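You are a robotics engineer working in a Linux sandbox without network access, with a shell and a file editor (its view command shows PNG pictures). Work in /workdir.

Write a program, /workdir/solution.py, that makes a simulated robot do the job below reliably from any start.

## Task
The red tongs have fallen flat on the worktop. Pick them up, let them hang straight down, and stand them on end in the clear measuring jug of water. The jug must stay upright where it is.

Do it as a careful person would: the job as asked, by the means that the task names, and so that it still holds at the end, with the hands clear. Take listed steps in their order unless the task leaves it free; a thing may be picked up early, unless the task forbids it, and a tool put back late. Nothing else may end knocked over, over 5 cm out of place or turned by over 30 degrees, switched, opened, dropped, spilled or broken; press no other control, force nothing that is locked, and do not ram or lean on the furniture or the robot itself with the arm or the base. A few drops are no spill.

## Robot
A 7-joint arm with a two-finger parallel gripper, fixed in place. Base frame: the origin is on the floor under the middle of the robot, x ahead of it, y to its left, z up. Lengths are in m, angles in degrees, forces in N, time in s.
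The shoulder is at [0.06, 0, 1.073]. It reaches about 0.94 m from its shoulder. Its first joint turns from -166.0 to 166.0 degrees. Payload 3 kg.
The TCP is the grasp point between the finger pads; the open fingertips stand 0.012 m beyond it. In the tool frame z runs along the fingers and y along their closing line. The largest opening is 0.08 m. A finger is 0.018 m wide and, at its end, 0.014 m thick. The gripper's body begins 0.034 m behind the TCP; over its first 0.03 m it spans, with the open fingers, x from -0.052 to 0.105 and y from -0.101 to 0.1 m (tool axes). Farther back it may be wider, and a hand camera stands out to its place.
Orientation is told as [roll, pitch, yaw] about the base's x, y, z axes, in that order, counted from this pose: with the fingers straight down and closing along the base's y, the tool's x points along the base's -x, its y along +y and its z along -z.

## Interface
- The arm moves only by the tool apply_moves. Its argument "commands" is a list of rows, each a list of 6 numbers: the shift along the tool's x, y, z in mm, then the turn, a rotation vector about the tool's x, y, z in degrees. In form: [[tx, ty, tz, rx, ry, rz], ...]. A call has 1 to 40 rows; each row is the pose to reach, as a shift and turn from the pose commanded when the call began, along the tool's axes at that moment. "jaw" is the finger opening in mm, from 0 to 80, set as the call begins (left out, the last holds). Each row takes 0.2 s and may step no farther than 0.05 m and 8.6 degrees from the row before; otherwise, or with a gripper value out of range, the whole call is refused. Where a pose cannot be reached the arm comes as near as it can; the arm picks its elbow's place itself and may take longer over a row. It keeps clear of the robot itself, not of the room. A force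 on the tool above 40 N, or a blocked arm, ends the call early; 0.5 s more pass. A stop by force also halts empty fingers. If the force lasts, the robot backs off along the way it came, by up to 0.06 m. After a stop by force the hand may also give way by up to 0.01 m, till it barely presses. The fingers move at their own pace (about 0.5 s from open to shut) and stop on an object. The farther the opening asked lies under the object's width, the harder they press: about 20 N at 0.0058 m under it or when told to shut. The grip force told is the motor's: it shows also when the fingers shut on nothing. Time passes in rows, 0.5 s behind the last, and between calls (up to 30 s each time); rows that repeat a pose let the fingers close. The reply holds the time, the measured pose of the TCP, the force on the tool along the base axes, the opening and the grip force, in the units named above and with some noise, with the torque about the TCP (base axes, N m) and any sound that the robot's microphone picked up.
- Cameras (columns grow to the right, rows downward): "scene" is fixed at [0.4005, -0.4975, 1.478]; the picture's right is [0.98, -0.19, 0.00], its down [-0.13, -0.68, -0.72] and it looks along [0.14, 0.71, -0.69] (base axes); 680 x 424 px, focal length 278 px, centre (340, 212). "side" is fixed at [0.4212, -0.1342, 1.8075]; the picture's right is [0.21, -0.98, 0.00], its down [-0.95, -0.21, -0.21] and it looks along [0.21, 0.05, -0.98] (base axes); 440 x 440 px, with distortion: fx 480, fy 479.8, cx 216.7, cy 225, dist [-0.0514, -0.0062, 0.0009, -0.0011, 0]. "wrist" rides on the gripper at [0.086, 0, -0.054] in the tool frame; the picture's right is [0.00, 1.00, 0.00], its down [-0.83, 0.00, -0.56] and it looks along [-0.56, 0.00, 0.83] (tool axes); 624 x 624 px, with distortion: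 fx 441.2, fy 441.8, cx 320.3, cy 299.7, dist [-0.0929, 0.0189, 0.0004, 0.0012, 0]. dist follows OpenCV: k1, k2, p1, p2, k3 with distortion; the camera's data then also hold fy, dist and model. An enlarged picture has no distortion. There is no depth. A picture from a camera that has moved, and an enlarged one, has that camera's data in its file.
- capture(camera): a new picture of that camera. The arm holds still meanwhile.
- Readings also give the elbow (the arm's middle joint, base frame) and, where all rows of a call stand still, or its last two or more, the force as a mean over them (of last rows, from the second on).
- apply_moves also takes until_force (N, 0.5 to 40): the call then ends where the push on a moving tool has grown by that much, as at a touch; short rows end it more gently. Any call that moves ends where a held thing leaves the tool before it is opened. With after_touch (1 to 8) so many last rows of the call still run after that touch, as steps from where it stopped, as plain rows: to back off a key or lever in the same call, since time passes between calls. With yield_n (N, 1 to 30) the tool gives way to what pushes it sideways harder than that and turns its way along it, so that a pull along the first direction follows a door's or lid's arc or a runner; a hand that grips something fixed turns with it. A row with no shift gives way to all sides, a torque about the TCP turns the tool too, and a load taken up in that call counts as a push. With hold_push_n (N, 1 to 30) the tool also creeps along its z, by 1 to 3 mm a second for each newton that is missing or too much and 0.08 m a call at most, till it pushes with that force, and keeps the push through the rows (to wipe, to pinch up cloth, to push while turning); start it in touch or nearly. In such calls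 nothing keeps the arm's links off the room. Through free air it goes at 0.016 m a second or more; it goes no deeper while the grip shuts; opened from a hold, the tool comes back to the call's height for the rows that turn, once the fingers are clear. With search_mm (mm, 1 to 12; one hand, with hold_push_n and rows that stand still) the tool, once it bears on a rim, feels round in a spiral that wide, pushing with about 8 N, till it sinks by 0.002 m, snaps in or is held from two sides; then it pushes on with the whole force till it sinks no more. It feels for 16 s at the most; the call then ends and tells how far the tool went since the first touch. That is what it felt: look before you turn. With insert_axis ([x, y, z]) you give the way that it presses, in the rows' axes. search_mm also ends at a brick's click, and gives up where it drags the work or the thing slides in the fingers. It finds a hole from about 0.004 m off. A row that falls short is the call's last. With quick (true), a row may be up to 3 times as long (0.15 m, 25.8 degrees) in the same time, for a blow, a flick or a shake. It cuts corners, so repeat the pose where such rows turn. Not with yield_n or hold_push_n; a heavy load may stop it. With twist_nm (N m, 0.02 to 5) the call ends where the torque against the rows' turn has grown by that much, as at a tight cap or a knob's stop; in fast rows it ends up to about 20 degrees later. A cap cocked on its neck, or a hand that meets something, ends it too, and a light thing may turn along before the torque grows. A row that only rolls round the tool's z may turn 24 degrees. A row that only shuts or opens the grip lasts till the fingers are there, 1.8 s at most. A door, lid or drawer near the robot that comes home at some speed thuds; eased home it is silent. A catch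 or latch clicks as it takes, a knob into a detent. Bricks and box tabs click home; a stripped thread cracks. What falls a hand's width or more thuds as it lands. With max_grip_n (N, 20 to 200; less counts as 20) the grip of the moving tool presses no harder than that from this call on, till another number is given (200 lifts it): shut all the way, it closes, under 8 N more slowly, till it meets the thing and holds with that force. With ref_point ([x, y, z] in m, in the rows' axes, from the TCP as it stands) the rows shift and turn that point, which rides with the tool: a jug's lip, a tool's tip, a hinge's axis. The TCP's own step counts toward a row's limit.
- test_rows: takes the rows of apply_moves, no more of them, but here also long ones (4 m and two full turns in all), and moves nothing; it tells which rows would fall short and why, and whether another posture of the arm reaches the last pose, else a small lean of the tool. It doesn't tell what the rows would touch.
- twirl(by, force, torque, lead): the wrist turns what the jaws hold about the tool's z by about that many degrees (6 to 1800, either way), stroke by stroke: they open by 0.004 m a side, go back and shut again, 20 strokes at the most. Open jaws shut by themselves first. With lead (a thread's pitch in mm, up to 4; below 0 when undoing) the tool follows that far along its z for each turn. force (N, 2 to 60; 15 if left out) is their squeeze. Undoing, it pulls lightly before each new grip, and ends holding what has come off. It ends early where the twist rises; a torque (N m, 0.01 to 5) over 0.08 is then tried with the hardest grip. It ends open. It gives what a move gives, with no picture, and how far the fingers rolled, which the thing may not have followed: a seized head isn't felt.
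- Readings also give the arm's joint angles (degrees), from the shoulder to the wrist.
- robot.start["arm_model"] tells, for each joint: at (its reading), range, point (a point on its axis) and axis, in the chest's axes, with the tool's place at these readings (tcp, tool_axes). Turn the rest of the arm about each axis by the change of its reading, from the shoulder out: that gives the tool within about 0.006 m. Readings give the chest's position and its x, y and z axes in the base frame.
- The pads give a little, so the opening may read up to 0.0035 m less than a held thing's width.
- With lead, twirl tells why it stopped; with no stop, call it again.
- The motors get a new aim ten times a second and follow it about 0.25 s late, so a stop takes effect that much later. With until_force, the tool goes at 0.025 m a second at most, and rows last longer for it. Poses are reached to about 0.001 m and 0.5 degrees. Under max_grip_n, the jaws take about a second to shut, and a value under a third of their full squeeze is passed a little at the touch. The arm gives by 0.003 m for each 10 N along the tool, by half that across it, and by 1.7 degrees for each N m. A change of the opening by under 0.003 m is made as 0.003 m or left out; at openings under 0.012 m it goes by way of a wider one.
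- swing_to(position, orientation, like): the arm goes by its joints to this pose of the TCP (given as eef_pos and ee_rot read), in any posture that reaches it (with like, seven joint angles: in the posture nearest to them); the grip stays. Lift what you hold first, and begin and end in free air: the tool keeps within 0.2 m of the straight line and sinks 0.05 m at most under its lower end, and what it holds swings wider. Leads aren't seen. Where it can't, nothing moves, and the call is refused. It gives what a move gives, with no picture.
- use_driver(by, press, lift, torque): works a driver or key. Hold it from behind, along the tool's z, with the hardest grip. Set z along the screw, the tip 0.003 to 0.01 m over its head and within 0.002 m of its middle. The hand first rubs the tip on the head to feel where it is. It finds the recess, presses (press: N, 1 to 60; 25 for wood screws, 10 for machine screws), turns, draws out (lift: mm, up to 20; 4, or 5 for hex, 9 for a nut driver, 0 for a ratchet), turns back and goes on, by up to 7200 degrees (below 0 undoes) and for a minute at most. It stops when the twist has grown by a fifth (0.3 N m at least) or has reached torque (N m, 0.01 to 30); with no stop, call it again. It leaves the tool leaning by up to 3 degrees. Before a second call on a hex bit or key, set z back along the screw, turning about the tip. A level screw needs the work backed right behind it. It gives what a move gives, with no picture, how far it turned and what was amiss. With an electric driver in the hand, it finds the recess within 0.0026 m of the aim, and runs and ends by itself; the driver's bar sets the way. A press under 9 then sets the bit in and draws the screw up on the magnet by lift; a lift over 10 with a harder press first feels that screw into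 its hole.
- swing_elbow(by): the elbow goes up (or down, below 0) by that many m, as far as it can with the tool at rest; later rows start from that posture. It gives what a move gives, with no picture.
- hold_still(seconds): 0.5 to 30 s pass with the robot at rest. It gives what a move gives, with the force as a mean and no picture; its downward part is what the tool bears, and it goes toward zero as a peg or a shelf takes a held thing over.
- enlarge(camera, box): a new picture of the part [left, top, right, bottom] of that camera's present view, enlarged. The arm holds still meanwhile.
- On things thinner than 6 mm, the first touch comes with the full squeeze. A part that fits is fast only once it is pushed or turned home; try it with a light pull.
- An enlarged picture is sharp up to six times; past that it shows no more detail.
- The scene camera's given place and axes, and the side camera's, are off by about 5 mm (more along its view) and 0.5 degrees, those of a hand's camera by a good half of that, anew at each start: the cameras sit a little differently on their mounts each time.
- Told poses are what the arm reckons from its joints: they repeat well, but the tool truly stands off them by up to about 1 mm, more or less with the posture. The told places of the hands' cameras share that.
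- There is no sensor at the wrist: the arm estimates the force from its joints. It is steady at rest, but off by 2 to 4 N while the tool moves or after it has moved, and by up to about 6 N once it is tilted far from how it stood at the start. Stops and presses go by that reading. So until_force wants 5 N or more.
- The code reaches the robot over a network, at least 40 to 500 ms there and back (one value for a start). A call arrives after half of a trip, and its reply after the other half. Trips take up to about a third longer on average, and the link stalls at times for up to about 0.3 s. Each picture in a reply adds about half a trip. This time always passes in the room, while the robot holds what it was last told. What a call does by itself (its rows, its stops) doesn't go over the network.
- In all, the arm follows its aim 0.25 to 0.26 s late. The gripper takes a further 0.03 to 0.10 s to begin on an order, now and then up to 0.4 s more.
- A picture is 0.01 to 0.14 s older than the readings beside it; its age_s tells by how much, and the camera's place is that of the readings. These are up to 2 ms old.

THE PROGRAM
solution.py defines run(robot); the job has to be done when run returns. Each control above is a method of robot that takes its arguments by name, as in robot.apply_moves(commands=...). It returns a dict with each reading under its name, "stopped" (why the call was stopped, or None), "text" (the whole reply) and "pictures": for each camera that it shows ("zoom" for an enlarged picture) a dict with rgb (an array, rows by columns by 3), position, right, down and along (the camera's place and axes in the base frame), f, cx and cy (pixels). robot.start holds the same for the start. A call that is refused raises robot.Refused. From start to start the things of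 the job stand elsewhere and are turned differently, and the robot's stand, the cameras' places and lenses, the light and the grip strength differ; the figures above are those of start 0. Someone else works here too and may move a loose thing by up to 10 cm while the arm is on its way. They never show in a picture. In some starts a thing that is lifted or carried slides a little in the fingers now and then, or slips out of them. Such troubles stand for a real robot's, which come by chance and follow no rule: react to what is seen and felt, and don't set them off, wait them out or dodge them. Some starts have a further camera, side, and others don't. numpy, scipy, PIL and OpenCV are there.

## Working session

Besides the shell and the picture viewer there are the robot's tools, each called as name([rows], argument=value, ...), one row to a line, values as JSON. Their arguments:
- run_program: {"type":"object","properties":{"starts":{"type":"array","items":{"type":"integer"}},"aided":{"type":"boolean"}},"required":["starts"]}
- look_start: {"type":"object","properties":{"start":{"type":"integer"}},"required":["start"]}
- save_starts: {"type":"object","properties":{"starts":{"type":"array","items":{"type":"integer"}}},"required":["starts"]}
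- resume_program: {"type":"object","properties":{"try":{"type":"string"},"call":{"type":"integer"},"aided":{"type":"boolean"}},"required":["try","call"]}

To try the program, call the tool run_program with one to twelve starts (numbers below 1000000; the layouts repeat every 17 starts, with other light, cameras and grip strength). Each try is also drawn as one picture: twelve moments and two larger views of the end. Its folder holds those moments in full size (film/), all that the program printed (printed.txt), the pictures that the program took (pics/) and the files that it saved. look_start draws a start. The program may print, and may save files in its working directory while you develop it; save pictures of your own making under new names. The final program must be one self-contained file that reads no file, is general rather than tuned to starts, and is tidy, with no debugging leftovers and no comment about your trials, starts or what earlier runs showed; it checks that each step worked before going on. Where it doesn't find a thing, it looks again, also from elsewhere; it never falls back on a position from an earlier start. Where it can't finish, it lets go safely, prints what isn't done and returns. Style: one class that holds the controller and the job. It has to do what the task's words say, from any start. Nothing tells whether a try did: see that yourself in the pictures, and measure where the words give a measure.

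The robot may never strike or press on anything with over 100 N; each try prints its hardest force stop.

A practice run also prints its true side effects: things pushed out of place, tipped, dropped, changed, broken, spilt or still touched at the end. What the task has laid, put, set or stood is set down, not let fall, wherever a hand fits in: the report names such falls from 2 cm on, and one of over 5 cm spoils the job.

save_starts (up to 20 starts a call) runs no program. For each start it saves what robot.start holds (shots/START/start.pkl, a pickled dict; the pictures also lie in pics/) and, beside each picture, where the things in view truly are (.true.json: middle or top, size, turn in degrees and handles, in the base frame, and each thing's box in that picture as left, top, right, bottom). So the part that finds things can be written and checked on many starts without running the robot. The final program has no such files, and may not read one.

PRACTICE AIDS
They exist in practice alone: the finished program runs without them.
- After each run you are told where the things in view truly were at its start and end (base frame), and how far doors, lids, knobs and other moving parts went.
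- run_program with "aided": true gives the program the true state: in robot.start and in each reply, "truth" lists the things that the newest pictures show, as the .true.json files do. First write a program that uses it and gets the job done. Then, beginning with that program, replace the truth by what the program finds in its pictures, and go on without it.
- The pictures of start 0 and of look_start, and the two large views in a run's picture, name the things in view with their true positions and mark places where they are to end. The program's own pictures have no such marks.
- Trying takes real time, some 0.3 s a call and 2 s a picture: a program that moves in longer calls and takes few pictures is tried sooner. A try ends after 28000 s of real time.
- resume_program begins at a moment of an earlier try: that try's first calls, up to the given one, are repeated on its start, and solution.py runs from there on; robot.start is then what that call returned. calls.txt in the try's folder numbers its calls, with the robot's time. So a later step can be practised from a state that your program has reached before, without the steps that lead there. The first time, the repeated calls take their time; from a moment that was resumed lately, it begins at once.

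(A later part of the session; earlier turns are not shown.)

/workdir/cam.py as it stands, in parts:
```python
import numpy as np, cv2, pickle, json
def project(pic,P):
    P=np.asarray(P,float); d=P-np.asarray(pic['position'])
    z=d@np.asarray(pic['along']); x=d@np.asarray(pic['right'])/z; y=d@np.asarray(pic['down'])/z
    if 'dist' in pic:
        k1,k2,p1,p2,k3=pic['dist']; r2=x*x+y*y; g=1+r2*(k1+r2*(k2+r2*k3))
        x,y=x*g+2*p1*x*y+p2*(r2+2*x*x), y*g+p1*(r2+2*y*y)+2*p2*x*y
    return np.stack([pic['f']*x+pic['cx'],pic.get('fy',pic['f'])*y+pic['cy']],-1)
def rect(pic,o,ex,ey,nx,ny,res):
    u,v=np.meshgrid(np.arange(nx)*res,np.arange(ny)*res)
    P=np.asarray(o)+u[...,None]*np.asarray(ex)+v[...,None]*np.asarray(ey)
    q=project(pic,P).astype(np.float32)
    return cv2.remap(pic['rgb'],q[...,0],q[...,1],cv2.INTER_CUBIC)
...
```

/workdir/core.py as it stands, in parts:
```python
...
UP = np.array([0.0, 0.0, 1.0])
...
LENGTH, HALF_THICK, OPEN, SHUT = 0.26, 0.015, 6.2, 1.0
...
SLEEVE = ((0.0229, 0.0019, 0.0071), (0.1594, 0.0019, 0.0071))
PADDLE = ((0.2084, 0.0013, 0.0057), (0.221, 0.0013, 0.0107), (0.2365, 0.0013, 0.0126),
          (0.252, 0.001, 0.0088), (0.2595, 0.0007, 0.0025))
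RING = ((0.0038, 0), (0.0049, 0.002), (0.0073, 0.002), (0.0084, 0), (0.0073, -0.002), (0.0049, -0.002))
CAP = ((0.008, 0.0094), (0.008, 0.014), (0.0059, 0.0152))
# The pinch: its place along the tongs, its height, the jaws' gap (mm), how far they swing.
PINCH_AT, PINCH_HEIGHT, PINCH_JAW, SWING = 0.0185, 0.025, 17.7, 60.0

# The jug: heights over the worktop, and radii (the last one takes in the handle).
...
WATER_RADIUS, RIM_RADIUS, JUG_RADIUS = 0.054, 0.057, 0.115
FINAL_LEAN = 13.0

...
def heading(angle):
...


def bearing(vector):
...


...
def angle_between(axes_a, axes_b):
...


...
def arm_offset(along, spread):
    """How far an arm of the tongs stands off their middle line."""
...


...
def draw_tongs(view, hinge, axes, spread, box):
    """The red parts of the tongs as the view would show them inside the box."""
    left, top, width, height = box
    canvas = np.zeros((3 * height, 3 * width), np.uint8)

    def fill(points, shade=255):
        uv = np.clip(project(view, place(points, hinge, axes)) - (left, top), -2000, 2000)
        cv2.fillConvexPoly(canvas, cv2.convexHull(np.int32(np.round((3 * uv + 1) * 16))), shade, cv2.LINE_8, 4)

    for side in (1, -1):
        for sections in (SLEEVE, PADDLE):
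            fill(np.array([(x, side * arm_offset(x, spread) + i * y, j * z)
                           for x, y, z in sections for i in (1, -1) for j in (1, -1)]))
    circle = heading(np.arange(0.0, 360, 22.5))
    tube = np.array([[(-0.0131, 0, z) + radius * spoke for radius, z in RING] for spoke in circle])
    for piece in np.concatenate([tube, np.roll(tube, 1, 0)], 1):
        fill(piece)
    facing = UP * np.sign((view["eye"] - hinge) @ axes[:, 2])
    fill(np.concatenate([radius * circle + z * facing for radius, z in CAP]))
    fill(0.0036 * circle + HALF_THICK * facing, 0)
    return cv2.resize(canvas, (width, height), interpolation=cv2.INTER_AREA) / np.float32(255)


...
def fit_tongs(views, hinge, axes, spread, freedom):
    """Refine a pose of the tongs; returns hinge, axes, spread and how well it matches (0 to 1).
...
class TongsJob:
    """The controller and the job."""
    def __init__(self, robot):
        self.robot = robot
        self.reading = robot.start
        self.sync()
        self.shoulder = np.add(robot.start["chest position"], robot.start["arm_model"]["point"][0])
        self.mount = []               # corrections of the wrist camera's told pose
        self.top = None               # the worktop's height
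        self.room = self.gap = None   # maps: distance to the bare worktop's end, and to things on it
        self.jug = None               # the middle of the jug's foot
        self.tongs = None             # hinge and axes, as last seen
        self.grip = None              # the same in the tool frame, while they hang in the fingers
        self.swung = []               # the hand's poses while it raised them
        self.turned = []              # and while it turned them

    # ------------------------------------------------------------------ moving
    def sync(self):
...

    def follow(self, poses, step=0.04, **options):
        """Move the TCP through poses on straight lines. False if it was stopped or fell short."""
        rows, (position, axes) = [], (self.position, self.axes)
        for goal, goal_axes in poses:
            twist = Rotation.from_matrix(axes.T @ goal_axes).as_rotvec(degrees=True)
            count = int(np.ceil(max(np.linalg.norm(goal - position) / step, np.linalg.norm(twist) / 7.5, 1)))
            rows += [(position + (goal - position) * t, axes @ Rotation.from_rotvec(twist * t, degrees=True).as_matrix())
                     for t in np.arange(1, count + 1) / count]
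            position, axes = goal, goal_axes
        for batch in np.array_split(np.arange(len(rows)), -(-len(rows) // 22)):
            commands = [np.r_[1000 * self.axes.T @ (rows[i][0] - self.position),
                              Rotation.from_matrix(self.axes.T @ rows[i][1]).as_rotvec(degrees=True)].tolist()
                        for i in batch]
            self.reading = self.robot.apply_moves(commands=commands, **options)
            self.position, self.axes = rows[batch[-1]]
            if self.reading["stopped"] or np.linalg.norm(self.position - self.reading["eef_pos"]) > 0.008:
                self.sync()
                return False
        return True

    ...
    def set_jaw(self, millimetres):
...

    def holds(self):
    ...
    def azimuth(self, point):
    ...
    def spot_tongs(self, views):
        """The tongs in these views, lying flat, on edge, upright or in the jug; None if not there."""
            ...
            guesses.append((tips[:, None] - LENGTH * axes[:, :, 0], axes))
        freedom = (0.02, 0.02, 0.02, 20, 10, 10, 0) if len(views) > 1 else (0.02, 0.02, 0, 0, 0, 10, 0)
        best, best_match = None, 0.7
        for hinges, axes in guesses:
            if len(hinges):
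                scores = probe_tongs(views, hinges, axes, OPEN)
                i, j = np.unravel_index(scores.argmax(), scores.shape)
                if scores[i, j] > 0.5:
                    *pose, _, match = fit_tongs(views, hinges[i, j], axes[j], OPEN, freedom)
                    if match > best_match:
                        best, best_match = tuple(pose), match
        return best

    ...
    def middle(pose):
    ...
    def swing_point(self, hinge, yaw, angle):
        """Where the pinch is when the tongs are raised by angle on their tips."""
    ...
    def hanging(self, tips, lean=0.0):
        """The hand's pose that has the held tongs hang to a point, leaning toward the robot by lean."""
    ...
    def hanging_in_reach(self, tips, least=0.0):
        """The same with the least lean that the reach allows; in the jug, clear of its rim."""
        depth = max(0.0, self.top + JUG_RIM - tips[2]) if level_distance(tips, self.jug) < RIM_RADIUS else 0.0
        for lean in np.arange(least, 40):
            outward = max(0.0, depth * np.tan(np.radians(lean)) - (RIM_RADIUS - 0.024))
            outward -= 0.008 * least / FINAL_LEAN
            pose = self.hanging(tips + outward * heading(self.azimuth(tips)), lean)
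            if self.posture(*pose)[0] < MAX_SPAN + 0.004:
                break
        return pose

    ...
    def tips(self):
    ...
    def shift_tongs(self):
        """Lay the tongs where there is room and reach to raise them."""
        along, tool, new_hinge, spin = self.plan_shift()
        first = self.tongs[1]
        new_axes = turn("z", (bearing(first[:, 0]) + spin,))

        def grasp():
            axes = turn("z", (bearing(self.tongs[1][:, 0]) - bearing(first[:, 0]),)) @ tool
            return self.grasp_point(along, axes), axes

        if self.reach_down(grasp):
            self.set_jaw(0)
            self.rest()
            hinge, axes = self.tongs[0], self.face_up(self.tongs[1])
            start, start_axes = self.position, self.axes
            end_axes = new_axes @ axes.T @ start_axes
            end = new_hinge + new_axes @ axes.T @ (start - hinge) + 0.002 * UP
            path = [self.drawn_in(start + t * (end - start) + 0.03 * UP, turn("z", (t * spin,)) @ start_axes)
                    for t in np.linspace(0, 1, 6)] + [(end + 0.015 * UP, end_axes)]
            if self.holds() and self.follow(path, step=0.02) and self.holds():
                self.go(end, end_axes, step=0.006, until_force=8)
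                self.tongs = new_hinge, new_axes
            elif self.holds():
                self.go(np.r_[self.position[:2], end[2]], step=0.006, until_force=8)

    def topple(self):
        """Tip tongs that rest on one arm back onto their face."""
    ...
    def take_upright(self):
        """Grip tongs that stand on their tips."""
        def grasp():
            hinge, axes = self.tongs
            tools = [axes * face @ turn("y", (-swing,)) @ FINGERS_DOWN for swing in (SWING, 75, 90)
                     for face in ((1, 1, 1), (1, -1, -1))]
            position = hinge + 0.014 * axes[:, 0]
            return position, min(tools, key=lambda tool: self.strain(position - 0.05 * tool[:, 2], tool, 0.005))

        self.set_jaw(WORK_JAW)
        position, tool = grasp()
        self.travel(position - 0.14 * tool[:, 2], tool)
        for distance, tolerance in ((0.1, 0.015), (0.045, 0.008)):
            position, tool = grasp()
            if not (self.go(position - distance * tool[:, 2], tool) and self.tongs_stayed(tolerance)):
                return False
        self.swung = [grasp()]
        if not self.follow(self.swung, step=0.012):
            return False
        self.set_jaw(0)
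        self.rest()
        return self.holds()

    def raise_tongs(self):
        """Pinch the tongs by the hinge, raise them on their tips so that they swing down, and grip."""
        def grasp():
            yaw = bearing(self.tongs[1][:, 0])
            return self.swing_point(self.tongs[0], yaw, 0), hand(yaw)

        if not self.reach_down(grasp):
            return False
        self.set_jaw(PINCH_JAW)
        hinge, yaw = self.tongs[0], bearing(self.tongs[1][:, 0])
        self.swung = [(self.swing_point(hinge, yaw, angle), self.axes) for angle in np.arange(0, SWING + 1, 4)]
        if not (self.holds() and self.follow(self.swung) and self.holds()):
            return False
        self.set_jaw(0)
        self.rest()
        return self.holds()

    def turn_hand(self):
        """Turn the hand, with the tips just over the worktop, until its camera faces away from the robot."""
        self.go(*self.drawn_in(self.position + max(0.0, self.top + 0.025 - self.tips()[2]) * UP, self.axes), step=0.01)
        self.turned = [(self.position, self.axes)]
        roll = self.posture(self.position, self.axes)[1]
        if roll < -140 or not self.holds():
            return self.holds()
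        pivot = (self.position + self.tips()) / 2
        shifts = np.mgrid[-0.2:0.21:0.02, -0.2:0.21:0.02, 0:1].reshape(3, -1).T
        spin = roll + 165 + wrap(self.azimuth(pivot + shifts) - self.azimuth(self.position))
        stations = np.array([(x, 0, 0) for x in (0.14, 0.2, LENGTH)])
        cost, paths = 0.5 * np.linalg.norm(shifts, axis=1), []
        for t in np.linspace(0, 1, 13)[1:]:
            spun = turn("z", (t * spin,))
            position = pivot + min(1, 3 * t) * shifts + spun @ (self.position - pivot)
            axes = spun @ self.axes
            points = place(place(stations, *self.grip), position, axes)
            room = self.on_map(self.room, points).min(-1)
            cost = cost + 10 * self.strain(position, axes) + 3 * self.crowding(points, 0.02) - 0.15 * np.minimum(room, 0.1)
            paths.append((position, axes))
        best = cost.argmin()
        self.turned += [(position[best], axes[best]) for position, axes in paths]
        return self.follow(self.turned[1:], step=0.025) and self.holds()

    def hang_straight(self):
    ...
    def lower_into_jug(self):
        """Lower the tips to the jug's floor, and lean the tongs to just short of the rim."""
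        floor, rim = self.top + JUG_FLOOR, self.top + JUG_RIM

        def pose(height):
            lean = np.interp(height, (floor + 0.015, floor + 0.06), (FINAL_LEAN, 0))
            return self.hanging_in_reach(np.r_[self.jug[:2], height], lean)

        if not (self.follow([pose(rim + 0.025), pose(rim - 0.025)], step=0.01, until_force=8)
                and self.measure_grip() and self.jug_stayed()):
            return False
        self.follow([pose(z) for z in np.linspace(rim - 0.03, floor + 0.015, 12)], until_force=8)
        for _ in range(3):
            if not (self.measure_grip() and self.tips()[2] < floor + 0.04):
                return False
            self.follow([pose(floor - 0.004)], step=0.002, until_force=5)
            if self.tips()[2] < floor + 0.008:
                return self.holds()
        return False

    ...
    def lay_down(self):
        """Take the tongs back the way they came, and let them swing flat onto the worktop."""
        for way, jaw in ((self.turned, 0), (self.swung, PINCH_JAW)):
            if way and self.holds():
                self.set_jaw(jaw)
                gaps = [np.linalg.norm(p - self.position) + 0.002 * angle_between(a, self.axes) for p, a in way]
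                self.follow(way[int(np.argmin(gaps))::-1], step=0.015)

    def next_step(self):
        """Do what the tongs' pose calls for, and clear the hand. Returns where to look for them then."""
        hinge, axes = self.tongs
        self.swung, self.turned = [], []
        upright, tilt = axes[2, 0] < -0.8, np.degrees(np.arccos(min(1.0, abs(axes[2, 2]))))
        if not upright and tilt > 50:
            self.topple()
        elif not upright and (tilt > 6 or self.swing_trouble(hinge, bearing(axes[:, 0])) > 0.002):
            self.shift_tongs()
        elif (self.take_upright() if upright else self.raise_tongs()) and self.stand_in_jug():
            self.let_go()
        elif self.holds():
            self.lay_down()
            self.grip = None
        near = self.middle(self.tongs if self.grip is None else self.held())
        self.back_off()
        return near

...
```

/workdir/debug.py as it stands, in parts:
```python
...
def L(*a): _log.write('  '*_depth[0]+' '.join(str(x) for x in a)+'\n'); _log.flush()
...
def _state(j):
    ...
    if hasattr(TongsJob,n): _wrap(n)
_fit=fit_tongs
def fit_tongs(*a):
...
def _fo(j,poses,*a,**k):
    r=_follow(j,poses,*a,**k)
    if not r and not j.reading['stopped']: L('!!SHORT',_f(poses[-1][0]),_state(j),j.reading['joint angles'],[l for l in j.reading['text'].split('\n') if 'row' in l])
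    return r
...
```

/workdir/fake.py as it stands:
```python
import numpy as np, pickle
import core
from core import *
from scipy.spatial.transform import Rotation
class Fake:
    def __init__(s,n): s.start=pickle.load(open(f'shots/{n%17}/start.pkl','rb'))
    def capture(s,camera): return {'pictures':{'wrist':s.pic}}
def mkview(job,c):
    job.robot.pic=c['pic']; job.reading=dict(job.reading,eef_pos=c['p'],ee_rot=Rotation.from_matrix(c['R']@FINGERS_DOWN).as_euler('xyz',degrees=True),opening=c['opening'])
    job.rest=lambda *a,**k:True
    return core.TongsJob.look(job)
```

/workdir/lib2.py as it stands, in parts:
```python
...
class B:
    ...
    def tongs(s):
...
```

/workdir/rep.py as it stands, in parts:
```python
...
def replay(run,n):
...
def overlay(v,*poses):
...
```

```bash
cd /workdir && awk '/#9[0-9] /{p=1} /#11[0-9] /{exit} p' runs/017_start103/log.txt | cut -c1-210; grep -A1 -B1 SHORT runs/017_start103/log.txt | cut -c1-400; grep -B8 'lower_into_jug False  #328' runs/017_start103/log.txt | cut -c1-210; echo; awk '/#8[4-9] /{p=1} /#10[0-9] /{exit} p' runs/017_start106/log.txt | cut -c1-210
```

```text
  measure_grip True a61.5 s13.1 off-2.0 y0.7 side-0.6 tips[0.613 0.477 1.075] tilt0.2 #90 t141 o16.6 g20 p[0.614 0.477 1.319] q[-21 67 7 -180] T[0.613 0.472 1.204] y131 tl90 z1.068
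      fit 0.97 sp0.9 e1z-1.00 e3z-0.01
      fit 0.97 sp1.0 e1z-1.00 e3z-0.00
    measure_grip True a61.5 s13.3 off-1.5 y0.5 side-0.7 tips[0.611 0.477 1.020] tilt0.0 #93 t145 o16.6 g21 p[0.612 0.477 1.264] q[-20 80 5 -180] T[0.611 0.472 1.149] y131 tl90 z1.012
      jug? [0.611 0.476] 0.76
    jug_stayed True [0.611 0.476 0.900] #95 t146 o16.6 g21 p[0.612 0.477 1.264] q[-20 80 5 -180] T[0.611 0.472 1.149] y131 tl90 z1.013
      fit 0.97 sp0.9 e1z-0.98 e3z-0.22
      fit 0.97 sp1.0 e1z-0.98 e3z-0.22
    measure_grip True a61.3 s13.2 off-1.7 y0.6 side-0.5 tips[0.604 0.470 0.918] tilt12.8 #98 t153 o16.6 g20 p[0.562 0.435 1.157] q[-19 120 -4 -174] T[0.580 0.447 1.043] y64 tl102 z0.907
    !!STOP 99 apply_moves stopped in row 5: the force on the tool changed by as much as was asked; the commanded pos [0.563 0.435 1.153] F [-1.5 -1.7 -0.1] o 0.0166 5
      fit 0.97 sp0.8 e1z-0.98 e3z-0.22
      fit 0.97 sp0.9 e1z-0.98 e3z-0.22
    measure_grip True a61.1 s13.4 off-2.2 y0.7 side-0.4 tips[0.602 0.469 0.912] tilt12.6 #101 t156 o16.6 g20 p[0.563 0.435 1.153] q[-19 120 -4 -174] T[0.581 0.447 1.040] y64 tl102 z0.903
    !!STOP 102 apply_moves stopped in row 3: the force on the tool changed by as much as was asked; the commanded pos [0.563 0.436 1.153] F [-2.3 -0.8 0.3] o 0.0166 5
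      fit 0.97 sp0.8 e1z-0.98 e3z-0.22
      fit 0.97 sp0.9 e1z-0.98 e3z-0.22
    measure_grip True a60.9 s13.5 off-2.0 y0.6 side-0.4 tips[0.602 0.469 0.912] tilt12.4 #104 t158 o16.6 g20 p[0.563 0.436 1.153] q[-19 120 -4 -174] T[0.581 0.447 1.040] y63 tl102 z0.903
    !!STOP 105 apply_moves stopped in row 4: the force on the tool changed by as much as was asked; the commanded pos [0.563 0.436 1.153] F [0.4 -1.1 1.7] o 0.0166 5
  lower_into_jug False  #105 t160 o16.6 g20 p[0.563 0.436 1.153] q[-18 120 -4 -174] T[0.581 0.447 1.040] y64 tl102 z0.903
    fit 0.97 sp0.7 e1z-0.98 e3z-0.22
    fit 0.97 sp0.8 e1z-0.98 e3z-0.21
  measure_grip True a60.5 s13.7 off-1.7 y0.6 side-0.4 tips[0.600 0.469 0.912] tilt12.0 #107 t161 o16.3 g20 p[0.563 0.436 1.153] q[-18 120 -4 -173] T[0.581 0.447 1.040] y64 tl102 z0.903
  carry_to True  #108 t164 o16.6 g20 p[0.610 0.477 1.321] q[-15 70 3 -178] T[0.611 0.473 1.206] y123 tl90 z1.07
    jug? [0.611 0.476] 0.72
stand_in_jug False  #263 t347 o16.6 g20 p[0.170 0.602 1.321] q[23 101 2 -178] T[0.173 0.600 1.205] y166 tl90 z1.069
  !!SHORT [0.020 0.680 0.925] #270 t369 o17.8 g0 p[0.020 0.680 0.936] q[3 96 -2 96] T[0.097 0.691 0.915] y2 tl1 z0.899 [91.0, 30.9, 2.8, 95.5, -2.1, 53.1, 96.5] []
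lay_down None  #270 t369 o17.8 g0 p[0.020 0.680 0.936] q[3 96 -2 96] T[0.097 0.691 0.915] y2 tl1 z0.899
  !!SHORT [0.020 0.679 1.006] #272 t373 o55.9 g0 p[0.020 0.678 0.995] q[3 93 -2 96] T[0.096 0.691 0.915] y3 tl0 z0.9 [90.5, 26.8, 3.4, 92.6, -1.8, 60.4, 96.3] []
back_off None  #272 t373 o55.9 g0 p[0.020 0.678 0.995] q[3 93 -2 96] T[0.096 0.691 0.915] y3 tl0 z0.9
      fit 0.97 sp0.8 e1z-0.97 e3z-0.23
      fit 0.97 sp0.9 e1z-0.97 e3z-0.22
    measure_grip True a61.3 s13.3 off-2.2 y0.7 side-0.4 tips[0.604 0.471 0.912] tilt12.9 #324 t460 o16.6 g21 p[0.564 0.437 1.153] q[-17 120 -5 -173] T[0.582 0.449 1.040] y62 tl102 z0.903
    !!STOP 325 apply_moves stopped in row 4: the force on the tool changed by as much as was asked; the commanded pos [0.563 0.437 1.153] F [0.1 -0.7 1.5] o 0.0166 5
      fit 0.97 sp0.8 e1z-0.97 e3z-0.23
      fit 0.97 sp0.8 e1z-0.97 e3z-0.23
    measure_grip True a61.4 s13.2 off-2.1 y0.7 side-0.4 tips[0.605 0.471 0.912] tilt13.0 #327 t463 o16.6 g21 p[0.563 0.437 1.153] q[-16 120 -5 -173] T[0.582 0.449 1.040] y62 tl103 z0.903
    !!STOP 328 apply_moves stopped in row 3: the force on the tool changed by as much as was asked; the commanded pos [0.563 0.437 1.153] F [-0.9 0.7 0.8] o 0.0163 5
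  lower_into_jug False  #328 t464 o16.3 g20 p[0.563 0.437 1.153] q[-16 120 -5 -173] T[0.582 0.449 1.040] y62 tl102 z0.903

    tongs_stayed True h[0.8072 0.0549 0.9142] e1[-0.65 0.76 0.01] e3z1.00 yaw130.6 #85 t123 o56.1 g0 p[0.796 0.069 0.924] q[2 76 -2 -124] T[0.714 0.142 0.915] y131 tl0 z0.9
  reach_down True  #86 t124 o56.1 g0 p[0.795 0.070 0.924] q[2 76 -2 -124] T[0.714 0.142 0.915] y131 tl0 z0.9
  !!STOP 87 apply_moves stopped in row 2: the held thing left the tool; the commanded pose is now the measured one [0.795 0.070 0.924] F [0.2 1.1 -0.2] o 0.0152 None
raise_tongs True  #90 t131 o14.6 g40 p[0.721 0.155 1.122] q[6 80 -2 -116] T[0.653 0.238 1.113] y123 tl0 z1.097
    fit 0.57 sp-0.9 e1z-0.96 e3z0.27
    fit 0.57 sp-0.6 e1z-0.96 e3z0.28
  measure_grip False  #92 t132 o14.6 g40 p[0.721 0.155 1.122] q[6 80 -2 -116] T[0.653 0.238 1.113] y123 tl0 z1.097
stand_in_jug False  #92 t132 o14.6 g40 p[0.721 0.155 1.122] q[6 80 -2 -116] T[0.653 0.238 1.113] y123 tl0 z1.097
lay_down None  #95 t141 o17.7 g0 p[0.795 0.069 0.924] q[4 77 -3 -124] T[0.727 0.294 0.915] y135 tl180 z0.9
back_off None  #97 t144 o55.8 g0 p[0.795 0.069 0.995] q[3 73 -2 -124] T[0.727 0.294 0.915] y135 tl180 z0.9
  jug? [0.772 -0.166] 0.59
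  jug? [0.692 -0.002] 0.13
  fit 0.98 sp6.2 e1z0.00 e3z1.00
  fit 0.51 sp6.2 e1z-0.03 e3z0.20
```

```bash
cd /workdir && grep -h -B7 'find_tongs False' runs/017_start105/log.txt runs/017_start111/log.txt | cut -c1-200; grep -A2 -B1 'left the tool' runs/017_start108/log.txt runs/017_start11[05]/log.txt -h| cut -c1-200
```

```text
  lower_into_jug True  #94 t157 o15.7 g28 p[0.647 -0.127 1.152] q[-0 133 -8 -170] T[0.668 -0.133 1.040] y13 tl102 z0.903
stand_in_jug True  #94 t157 o15.7 g28 p[0.647 -0.127 1.152] q[-0 133 -8 -170] T[0.668 -0.133 1.040] y13 tl102 z0.903
let_go None  #96 t160 o30.4 g0 p[0.647 -0.127 1.152] q[-0 133 -8 -170] T[0.664 -0.149 1.038] y-17 tl107 z0.904
back_off None  #98 t163 o56.3 g0 p[0.602 -0.115 1.203] q[-1 137 -7 -171] T[0.664 -0.149 1.038] y-16 tl108 z0.904
  jug? [0.710 -0.143] 0.7
  jug? [0.712 -0.141] 0.58
  fit 0.67 sp6.2 e1z-0.96 e3z0.26
find_tongs False None #105 t170 o56.3 g0 p[0.565 -0.196 1.288] q[-9 122 -5 -176] T[0.664 -0.149 1.038] y-16 tl108 z0.904
--
stand_in_jug True  #95 t197 o15.6 g42 p[0.712 -0.106 1.152] q[-17 122 -7 -170] T[0.735 -0.109 1.040] y18 tl102 z0.903
let_go None  #97 t201 o29.9 g0 p[0.712 -0.106 1.151] q[-17 122 -7 -170] T[0.729 -0.125 1.038] y-15 tl104 z0.904
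back_off None  #99 t205 o55.8 g0 p[0.666 -0.096 1.202] q[-16 126 -13 -166] T[0.729 -0.125 1.038] y-15 tl104 z0.904
  jug? [0.777 -0.121] 0.67
  jug? [0.777 -0.117] 0.58
  fit 0.66 sp6.2 e1z-0.99 e3z0.10
  fit 0.69 sp6.2 e1z-0.98 e3z0.18
find_tongs False None #107 t216 o55.8 g0 p[0.632 -0.189 1.289] q[-22 111 -7 -175] T[0.729 -0.125 1.038] y-15 tl104 z0.904
  measure_grip True a61.3 s13.9 off-3.3 y0.4 side-0.0 tips[0.756 0.010 0.909] tilt28.7 #92 t155 o17.0 g20 p[0.730 0.129 1.123] q[-31 78 13 82] T[0.746 0.072 1.025] y-88 tl61 z0.9
    !!STOP 95 apply_moves stopped in row 16: the held thing left the tool; the commanded pose is now the measured on [0.777 0.044 1.140] F [0.7 -0.7 0.4] o 0.0 None
  turn_hand False  #95 t165 o0.0 g16 p[0.777 0.044 1.140] q[-10 60 5 -153] T[0.796 0.003 0.921] y146 tl3 z0.9
stand_in_jug False  #95 t165 o0.0 g16 p[0.777 0.044 1.140] q[-10 60 5 -153] T[0.796 0.003 0.921] y146 tl3 z0.9
--
  reach_down True  #118 t200 o56.4 g0 p[0.819 0.006 0.916] q[2 66 -3 -144] T[0.797 0.003 0.915] y146 tl0 z0.9
  !!STOP 121 apply_moves stopped in row 8: the held thing left the tool; the commanded pose is now the measured one [0.774 0.083 0.936] F [0.2 -0.3 1.1] o 0.0 None
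shift_tongs None  #121 t207 o0.0 g15 p[0.774 0.083 0.936] q[-1 83 0 -110] T[0.758 0.097 0.915] y116 tl0 z0.9
back_off None  #123 t210 o56.3 g0 p[0.774 0.083 1.006] q[-0 79 0 -110] T[0.758 0.097 0.915] y116 tl0 z0.9
--
  reach_down True  #144 t242 o56.3 g0 p[0.820 0.006 0.925] q[-0 68 0 -116] T[0.758 0.097 0.915] y116 tl0 z0.9
  !!STOP 146 apply_moves stopped in row 16: the held thing left the tool; the commanded pose is now the measured on [0.774 0.097 1.115] F [1.8 -0.9 -1.2] o 0.0182 None
raise_tongs False  #146 t248 o18.2 g0 p[0.774 0.097 1.115] q[2 66 -1 -108] T[0.763 0.087 0.917] y114 tl1 z0.9
back_off None  #148 t251 o56.3 g0 p[0.770 0.097 1.185] q[3 51 -2 -108] T[0.763 0.087 0.915] y114 tl0 z0.9
--
  measure_grip True a60.6 s15.0 off-2.4 y0.1 side-0.2 tips[0.723 0.214 0.911] tilt29.4 #175 t292 o17.2 g20 p[0.772 0.101 1.122] q[4 64 -2 -106] T[0.744 0.151 1.025] y105 tl61 z0.9
    !!STOP 177 apply_moves stopped in row 3: the held thing left the tool; the commanded pose is now the measured one [0.771 0.067 1.137] F [1.0 -0.6 0.0] o 0.0 None
  turn_hand False  #177 t295 o0.0 g16 p[0.771 0.067 1.137] q[5 64 -3 -122] T[0.771 0.057 0.920] y118 tl2 z0.9
stand_in_jug False  #177 t295 o0.0 g16 p[0.771 0.067 1.137] q[5 64 -3 -122] T[0.771 0.057 0.920] y118 tl2 z0.9
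--
  reach_down True  #117 t207 o56.0 g0 p[0.774 0.118 0.922] q[2 82 -1 -99] T[0.726 0.216 0.915] y109 tl0 z0.9
  !!STOP 119 apply_moves stopped in row 14: the held thing left the tool; the commanded pose is now the measured on [0.747 0.196 1.099] F [-0.3 -0.5 -0.5] o 0.0165 None
raise_tongs False  #119 t213 o16.5 g0 p[0.747 0.196 1.099] q[4 70 -2 -92] T[0.728 0.206 0.915] y107 tl0 z0.9
back_off None  #121 t216 o55.7 g0 p[0.747 0.195 1.169] q[4 57 -2 -92] T[0.728 0.206 0.915] y107 tl0 z0.9
--
  measure_grip True a58.2 s13.0 off3.9 y1.2 side-0.4 tips[0.716 0.184 0.911] tilt31.8 #45 t73 o15.7 g36 p[0.627 0.276 1.123] q[-3 94 1 71] T[0.668 0.235 1.023] y-58 tl58 z0.9
    !!STOP 48 apply_moves stopped in row 18: the held thing left the tool; the commanded pose is now the measured on [0.735 0.236 1.137] F [0.4 -0.7 0.1] o 0.0 None
  turn_hand False  #48 t84 o0.0 g26 p[0.735 0.236 1.137] q[13 63 -7 -163] T[0.768 0.234 0.925] y-169 tl4 z0.9
stand_in_jug False  #48 t84 o0.0 g26 p[0.735 0.236 1.137] q[13 63 -7 -163] T[0.768 0.234 0.925] y-169 tl4 z0.9
```

```bash
cd /workdir && grep -rhoi '.\{60\}short.\{120\}' runs/0*/printed.txt runs/0*/calls.txt 2>/dev/null | head -5; sed -n '86,90p' runs/017_start106/calls.txt | cut -c1-200
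cat > t9.py <<'E'
from rep import *
import time,sys,core
ims=[]
_f=core.fit_tongs
def ff(*a):
    r=_f(*a); print('  fit',round(r[3],3),round(r[2],1)); ff.last=r; return r
core.fit_tongs=ff
for run,ns in(('017_start105',(101,105)),('017_start111',(103,107))):
    vs=[replay(run,n) for n in ns]; job=vs[1][0]; V=[x[1] for x in vs]; print([x[2]['n'] for x in vs])
    job.spot_tongs(V); r=ff.last
    r=ff(V,r[0],r[1],r[2],(0.02, 0.02, 0.02, 20, 10, 10, 3)); print(r[0]+.26*r[1][:,0],job.jug)
    ims+=[overlay(v,r[:3]) for v in V]
cv2.imwrite('v/a.png',np.vstack([np.hstack(ims[:2]),np.hstack(ims[2:])]))
E
python t9.py
```

```text
86 123.6 s apply_moves
87 124.7 s apply_moves
88 128.4 s apply_moves
89 129.8 s apply_moves
90 130.7 s apply_moves
[102, 105]
  fit 0.782 6.2
  fit 0.864 6.6
[ 0.70918452 -0.14636507  0.91121423] [ 0.705985   -0.14072595  0.8998097 ]
[104, 107]
  fit 0.655 6.2
  fit 0.851 6.2
  fit 0.847 6.6
[ 0.76846419 -0.11992895  0.90960501] [ 0.77290749 -0.11706518  0.90038712]
```

View /workdir/v/a.png

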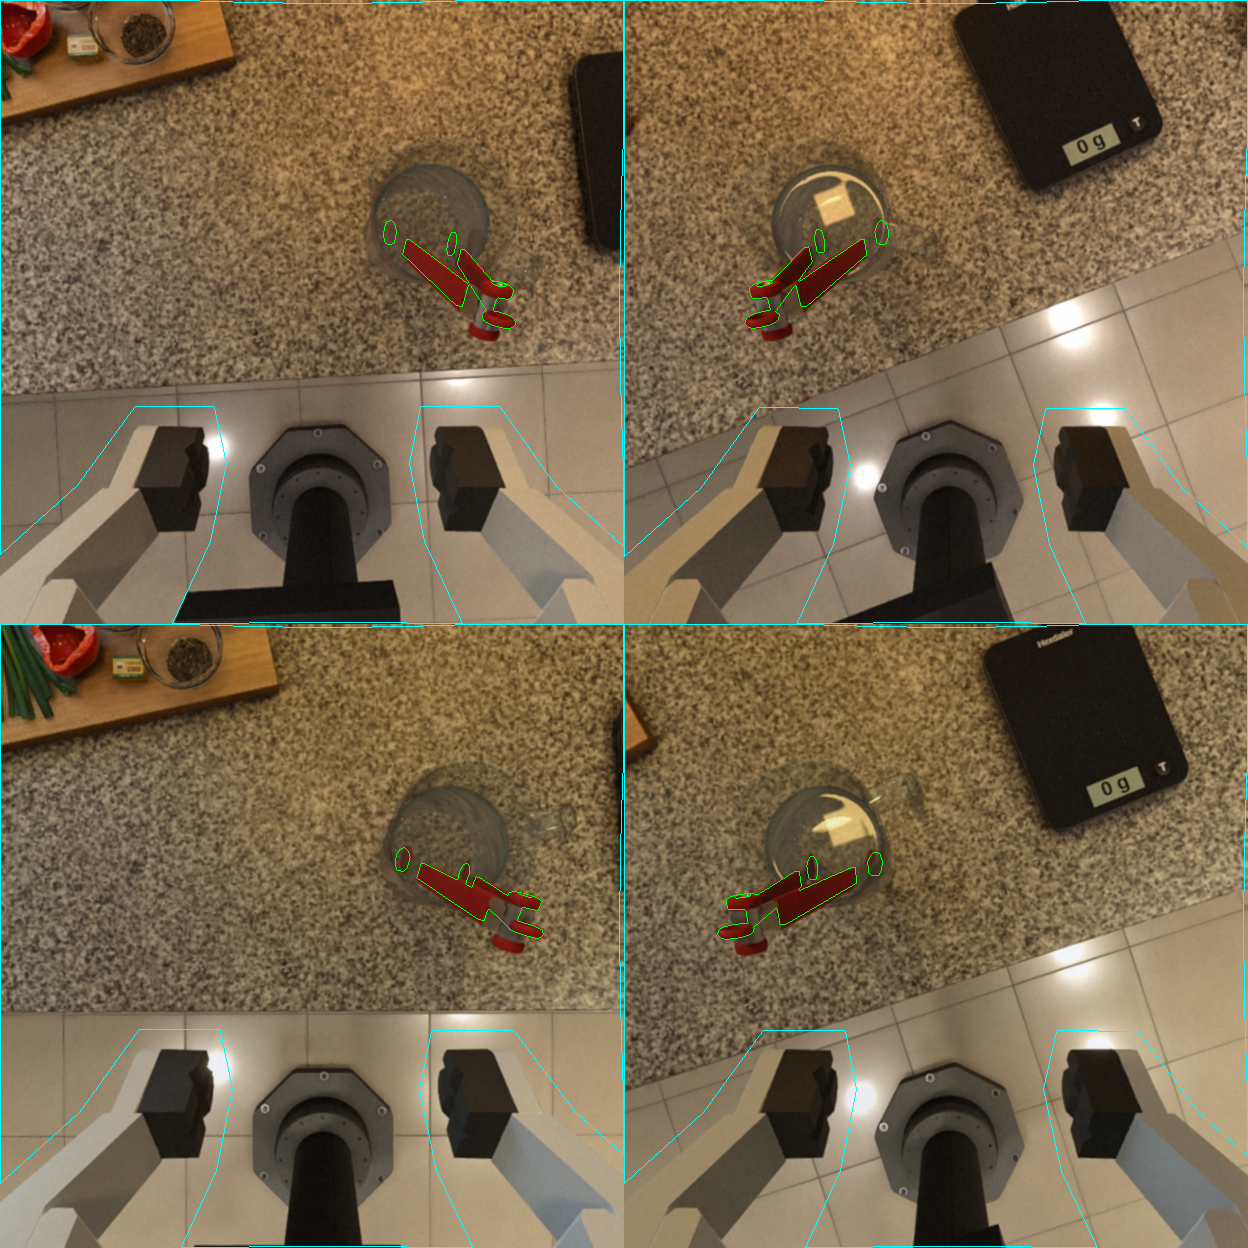

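```bash
cd /workdir && cat > solution.py <<'E'
import numpy as np
def run(robot):
    z=[0]*6
    def p(r): print(r['clock'],r['opening'],r['grip_force'],r['eef_pos'],r['stopped'])
    r=robot.apply_moves(commands=[z]*4,jaw=17.7); p(r)
    r=robot.apply_moves(commands=[z]*4); p(r)
    r=robot.apply_moves(commands=[z]*4,jaw=17.7); p(r)
    r=robot.apply_moves(commands=[z]*4,jaw=28); p(r)
    r=robot.apply_moves(commands=[z]*4,jaw=17.7); p(r)
    r=robot.apply_moves(commands=[z]*4,jaw=56); p(r)
    r=robot.apply_moves(commands=[[0,0,-40*i,0,0,0] for i in range(1,16)]); p(r); print(r['text'][:420])
    r=robot.apply_moves(commands=[z]*4); p(r); print(r['text'][:200])
    r=robot.apply_moves(commands=[[0,0,30,0,0,0]]*2); p(r)
E
```

```text
(no output)
```

resume_program(try="017_start106", call=86, aided=true)

```text
start 106: the program ran to its end; ended at 137 s after 9 calls; force stops 0; side effects: none; picture: runs/018_start106/film.png
truly, at the start (base frame, m): tongs middle [0.686, 0.157, 0.915], turned -146.0 degrees
truly, at the end (base frame, m): tongs middle [0.712, 0.136, 0.915], turned 134.0 degrees; pepper bowl middle [0.937, 0.092, 0.937], turned -90.0 degrees; stock cube middle [0.929, 0.156, 0.923], turned -90.0 degrees; measuring jug middle [0.765, -0.18, 0.972], turned -112.0 degrees; red pepper half middle [0.946, 0.215, 0.934], turned -87.0 degrees; paprika bowl middle [0.996, 0.157, 0.937], turned -90.0 degrees; oil bowl middle [1.017, 0.056, 0.937], turned -90.0 degrees; chopping board middle [0.998, 0.2, 0.909], turned -78.0 degrees; yellow pepper half middle [1.007, 0.249, 0.933], turned -162.0 degrees; spring onion middle [0.997, 0.28, 0.922], turned -152.0 degrees; spring onion middle [0.985, 0.294, 0.922], turned -159.0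 degrees; spring onion middle [0.981, 0.317, 0.923], turned -162.0 degrees
truly, parts that move: kitchen scale tare button slides from 0 (shut) to 2 (open) mm: -0 at the start, -0 to -0 on the way, -0 at the end
124.7 0.0152 28.7 [0.7952, 0.0698, 0.9245] stopped in row 2: the held thing left the tool; the commanded pose is now the measured one
126.0 0.0152 28.0 [0.7952, 0.0698, 0.9245] None
127.4 0.0152 28.2 [0.7952, 0.0698, 0.9245] None
128.9 0.0282 0.0 [0.7952, 0.0698, 0.9245] None
130.3 0.0195 13.8 [0.7952, 0.0697, 0.9245] None
131.8 0.0555 0.1 [0.7952, 0.0697, 0.9245] None
134.2 0.0555 0.0 [0.7944, 0.0697, 1.174] None
clock: 134.2
eef_pos: [0.7944, 0.0697, 1.174]
ee_rot: [0.0, -0.1, 130.7]
contact_force: [-0.3, 0.4, 0.5]
wrist_torque: [0.07, -0.01, -0.03]
opening: 0.0555
grip_force: 0.0
joint angles: [4.4, 50.8, 3.4, 25.3, -2.7, 104.0, -124.8]
elbow: [0.356, 0.028, 1.2089]
out of reach, approached as far as the arm can: row 7 (row 7: the arm is stretched; short by 0.03 m and 0.0 degrees)
joints allow a turn about the tool's z of: 
135.5 0.0555 0.0 [0.7944, 0.0697, 1.1738] None
clock: 135.5
eef_pos: [0.7944, 0.0697, 1.1738]
ee_rot: [0.1, -0.1, 130.7]
contact_force: [-0.3, 0.5, 0.6]
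mean force: [-0.35, 0.49, 0.49]
wrist_torque: [0.06, -0.02, -0.03]
opening: 0.0555
grip_force:
136.7 0.0555 0.1 [0.7947, 0.0695, 1.1442] None
```

```bash
cd /workdir && python - <<'E'
s=open('core.py').read()
def rep(a,b):
    global s
    assert s.count(a)==1,(s.count(a),a)
    s=s.replace(a,b)
rep('''            if self.reading["stopped"] or np.linalg.norm(self.position - self.reading["eef_pos"]) > 0.008:
                self.sync()
                return False
''','''            arrived = np.linalg.norm(self.position - self.reading["eef_pos"]) < 0.008 and not self.reading["stopped"]
            if self.reading["stopped"] or "out of reach" in self.reading["text"]:
                self.sync()
            if not arrived:
                return False
''')
rep('''    for side in (1, -1):
        for sections in (SLEEVE, PADDLE):
            fill(np.array([(x, side * arm_offset(x, spread) + i * y, j * z)
                           for x, y, z in sections for i in (1, -1) for j in (1, -1)]))
    circle = heading(np.arange(0.0, 360, 22.5))
''','''    def turned_part(profile):
        return np.concatenate([radius * circle + z * facing for radius, z in profile])

    circle = heading(np.arange(0.0, 360, 22.5))
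    facing = UP * np.sign((view["eye"] - hinge) @ axes[:, 2])
    fill(turned_part(CAP) * (1, 1, -1))
    for side in (1, -1):
        for sections in (SLEEVE, PADDLE):
            fill(np.array([(x, side * arm_offset(x, spread) + i * y, j * z)
                           for x, y, z in sections for i in (1, -1) for j in (1, -1)]))
    fill(turned_part(BARREL), 0)
''')
rep('''    facing = UP * np.sign((view["eye"] - hinge) @ axes[:, 2])
    fill(np.concatenate([radius * circle + z * facing for radius, z in CAP]))
    fill(0.0036 * circle + HALF_THICK * facing, 0)
''','''    fill(turned_part(CAP))
    fill(turned_part(RIVET), 0)
''')
rep('''CAP = ((0.008, 0.0094), (0.008, 0.014), (0.0059, 0.0152))
''','''CAP = ((0.008, 0.0094), (0.008, 0.014), (0.0059, 0.0152))
# Their steel hinge, which hides some of the red.
BARREL, RIVET = ((0.0072, -0.0094), (0.0072, 0.0094)), ((0.0036, 0.0152),)
''')
rep('''                    *pose, _, match = fit_tongs(views, hinges[i, j], axes[j], OPEN, freedom)
''','''                    *pose, _, match = fit_tongs(views, hinges[i, j], axes[j], OPEN, freedom)
                    if 0.45 < match < 0.9:
                        *pose, _, match = fit_tongs(views, *pose, OPEN, freedom)
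''')
rep("FINAL_LEAN = 13.0","# The tongs are let go leaning this much, with their tips this far off the jug's middle.\nFINAL_LEAN, FINAL_OFFSET = 11.0, 0.014")
rep('''            outward = max(0.0, depth * np.tan(np.radians(lean)) - (RIM_RADIUS - 0.024))
            outward -= 0.008 * least / FINAL_LEAN
            pose = self.hanging(tips + outward * heading(self.azimuth(tips)), lean)
''','''            inward = min(FINAL_OFFSET * least / FINAL_LEAN, RIM_RADIUS - 0.016 - depth * np.tan(np.radians(lean)))
            pose = self.hanging(tips - inward * heading(self.azimuth(tips)), lean)
''')
rep("(floor + 0.015, floor + 0.06)","(floor + 0.02, floor + 0.06)")
rep("np.linspace(rim - 0.03, floor + 0.015, 12)","np.linspace(rim - 0.03, floor + 0.02, 12)")
rep('''            self.follow([pose(floor - 0.004)], step=0.002, until_force=5)
            if self.tips()[2] < floor + 0.008:
''','''            self.follow([pose(floor - 0.002)], step=0.002, until_force=5)
            if self.tips()[2] < floor + 0.015:
''')
rep('''        self.set_jaw(PINCH_JAW)
        hinge, yaw = self.tongs[0], bearing(self.tongs[1][:, 0])
        self.swung = [(self.swing_point(hinge, yaw, angle), self.axes) for angle in np.arange(0, SWING + 1, 4)]
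        if not (self.holds() and self.follow(self.swung) and self.holds()):
            return False
''','''        self.set_jaw(PINCH_JAW + 10)
        self.set_jaw(PINCH_JAW)
        if not self.holds() or 1000 * self.reading["opening"] < PINCH_JAW - 1:
            return False
        hinge, yaw = self.tongs[0], bearing(self.tongs[1][:, 0])
        self.way = [(self.swing_point(hinge, yaw, angle), self.axes) for angle in np.arange(0, SWING + 1, 4)]
        if not (self.follow(self.way) and self.holds()):
            return False
''')
rep('''        self.swung = [grasp()]
        if not self.follow(self.swung, step=0.012):
''','''        self.way = [grasp()]
        if not self.follow(self.way, step=0.012):
''')
rep("        self.turned = [(self.position, self.axes)]\n","")
rep('''        self.turned += [(position[best], axes[best]) for position, axes in paths]
        return self.follow(self.turned[1:], step=0.025) and self.holds()
''','''        path = [(position[best], axes[best]) for position, axes in paths]
        self.way += path
        return self.follow(path, step=0.025) and self.holds()
''')
rep('''        for way, jaw in ((self.turned, 0), (self.swung, PINCH_JAW)):
            if way and self.holds():
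                self.set_jaw(jaw)
                gaps = [np.linalg.norm(p - self.position) + 0.002 * angle_between(a, self.axes) for p, a in way]
                self.follow(way[int(np.argmin(gaps))::-1], step=0.015)
''','''        gaps = [np.linalg.norm(p - self.position) + 0.002 * angle_between(a, self.axes) for p, a in self.way]
        self.follow(self.way[int(np.argmin(gaps))::-1], step=0.015, until_force=12)
        self.grip = None
''')
rep("        self.swung, self.turned = [], []\n","        self.way = []\n")
rep('''        elif self.holds():
            self.lay_down()
            self.grip = None
''','''        elif self.holds() and self.way:
            self.lay_down()
''')
rep('''        self.swung = []               # the hand's poses while it raised them
        self.turned = []              # and while it turned them
''','''        self.way = []                 # the hand's poses while it raised and turned them
''')
open('core.py','w').write(s)
d=open('debug.py').read()
d=d.replace("_fit=fit_tongs","""_sjaw=TongsJob.set_jaw
def _sj2(j,mm):
    _sjaw(j,mm)
    if mm==PINCH_JAW: L('pinch',_state(j))
TongsJob.set_jaw=_sj2
_fit=fit_tongs""").replace("if 'row' in l","if 'reach' in l")
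open('debug.py','w').write(d)
E
sed -i 's/^    r=ff(V.*/    print(r[0]+.26*r[1][:,0],job.jug)/' t9.py; python t9.py; python t8.py; cat core.py debug.py > solution.py
```

```text
[102, 105]
  fit 0.903 6.2
[ 0.7064617  -0.14973806  0.91006341] [ 0.705985   -0.14072595  0.8998097 ]
[104, 107]
  fit 0.637 6.2
  fit 0.563 6.2
  fit 0.913 6.2
[ 0.76811079 -0.11947804  0.90927601] [ 0.77290749 -0.11706518  0.90038712]
  fit 0.96 -0.2
  fit 0.95 -0.2
92 True 0.31 tilt 28.76969519139997 centre [0.76248345 0.19032621 1.03274824] [0.78512743 0.12635365 0.90915309] [0.765, 0.186, 1.026] 61 [0.9, 1.152]
  fit 0.965 -0.2
  fit 0.96 -0.2
110 True 0.32 tilt 2.5531727645186817 centre [0.64293571 0.18518074 1.07319937] [0.64901783 0.18674902 0.93233934] [0.643, 0.185, 1.065] 92 [0.929, 1.202]
  fit 0.978 2.4
  fit 0.978 2.5
64 True 0.31 tilt 30.233499031637 centre [0.69932832 0.2265574  1.03185175] [0.73264532 0.16386324 0.91003049] [0.706, 0.225, 1.024] 60 [0.9, 1.149]
  fit 0.975 2.0
  fit 0.984 2.1
75 True 0.31 tilt 16.54365452896859 centre [ 0.73345533 -0.16607617  1.20899069] [ 0.77173141 -0.17819628  1.07382766] [0.733, -0.173, 1.2] 106 [1.065, 1.334]
```

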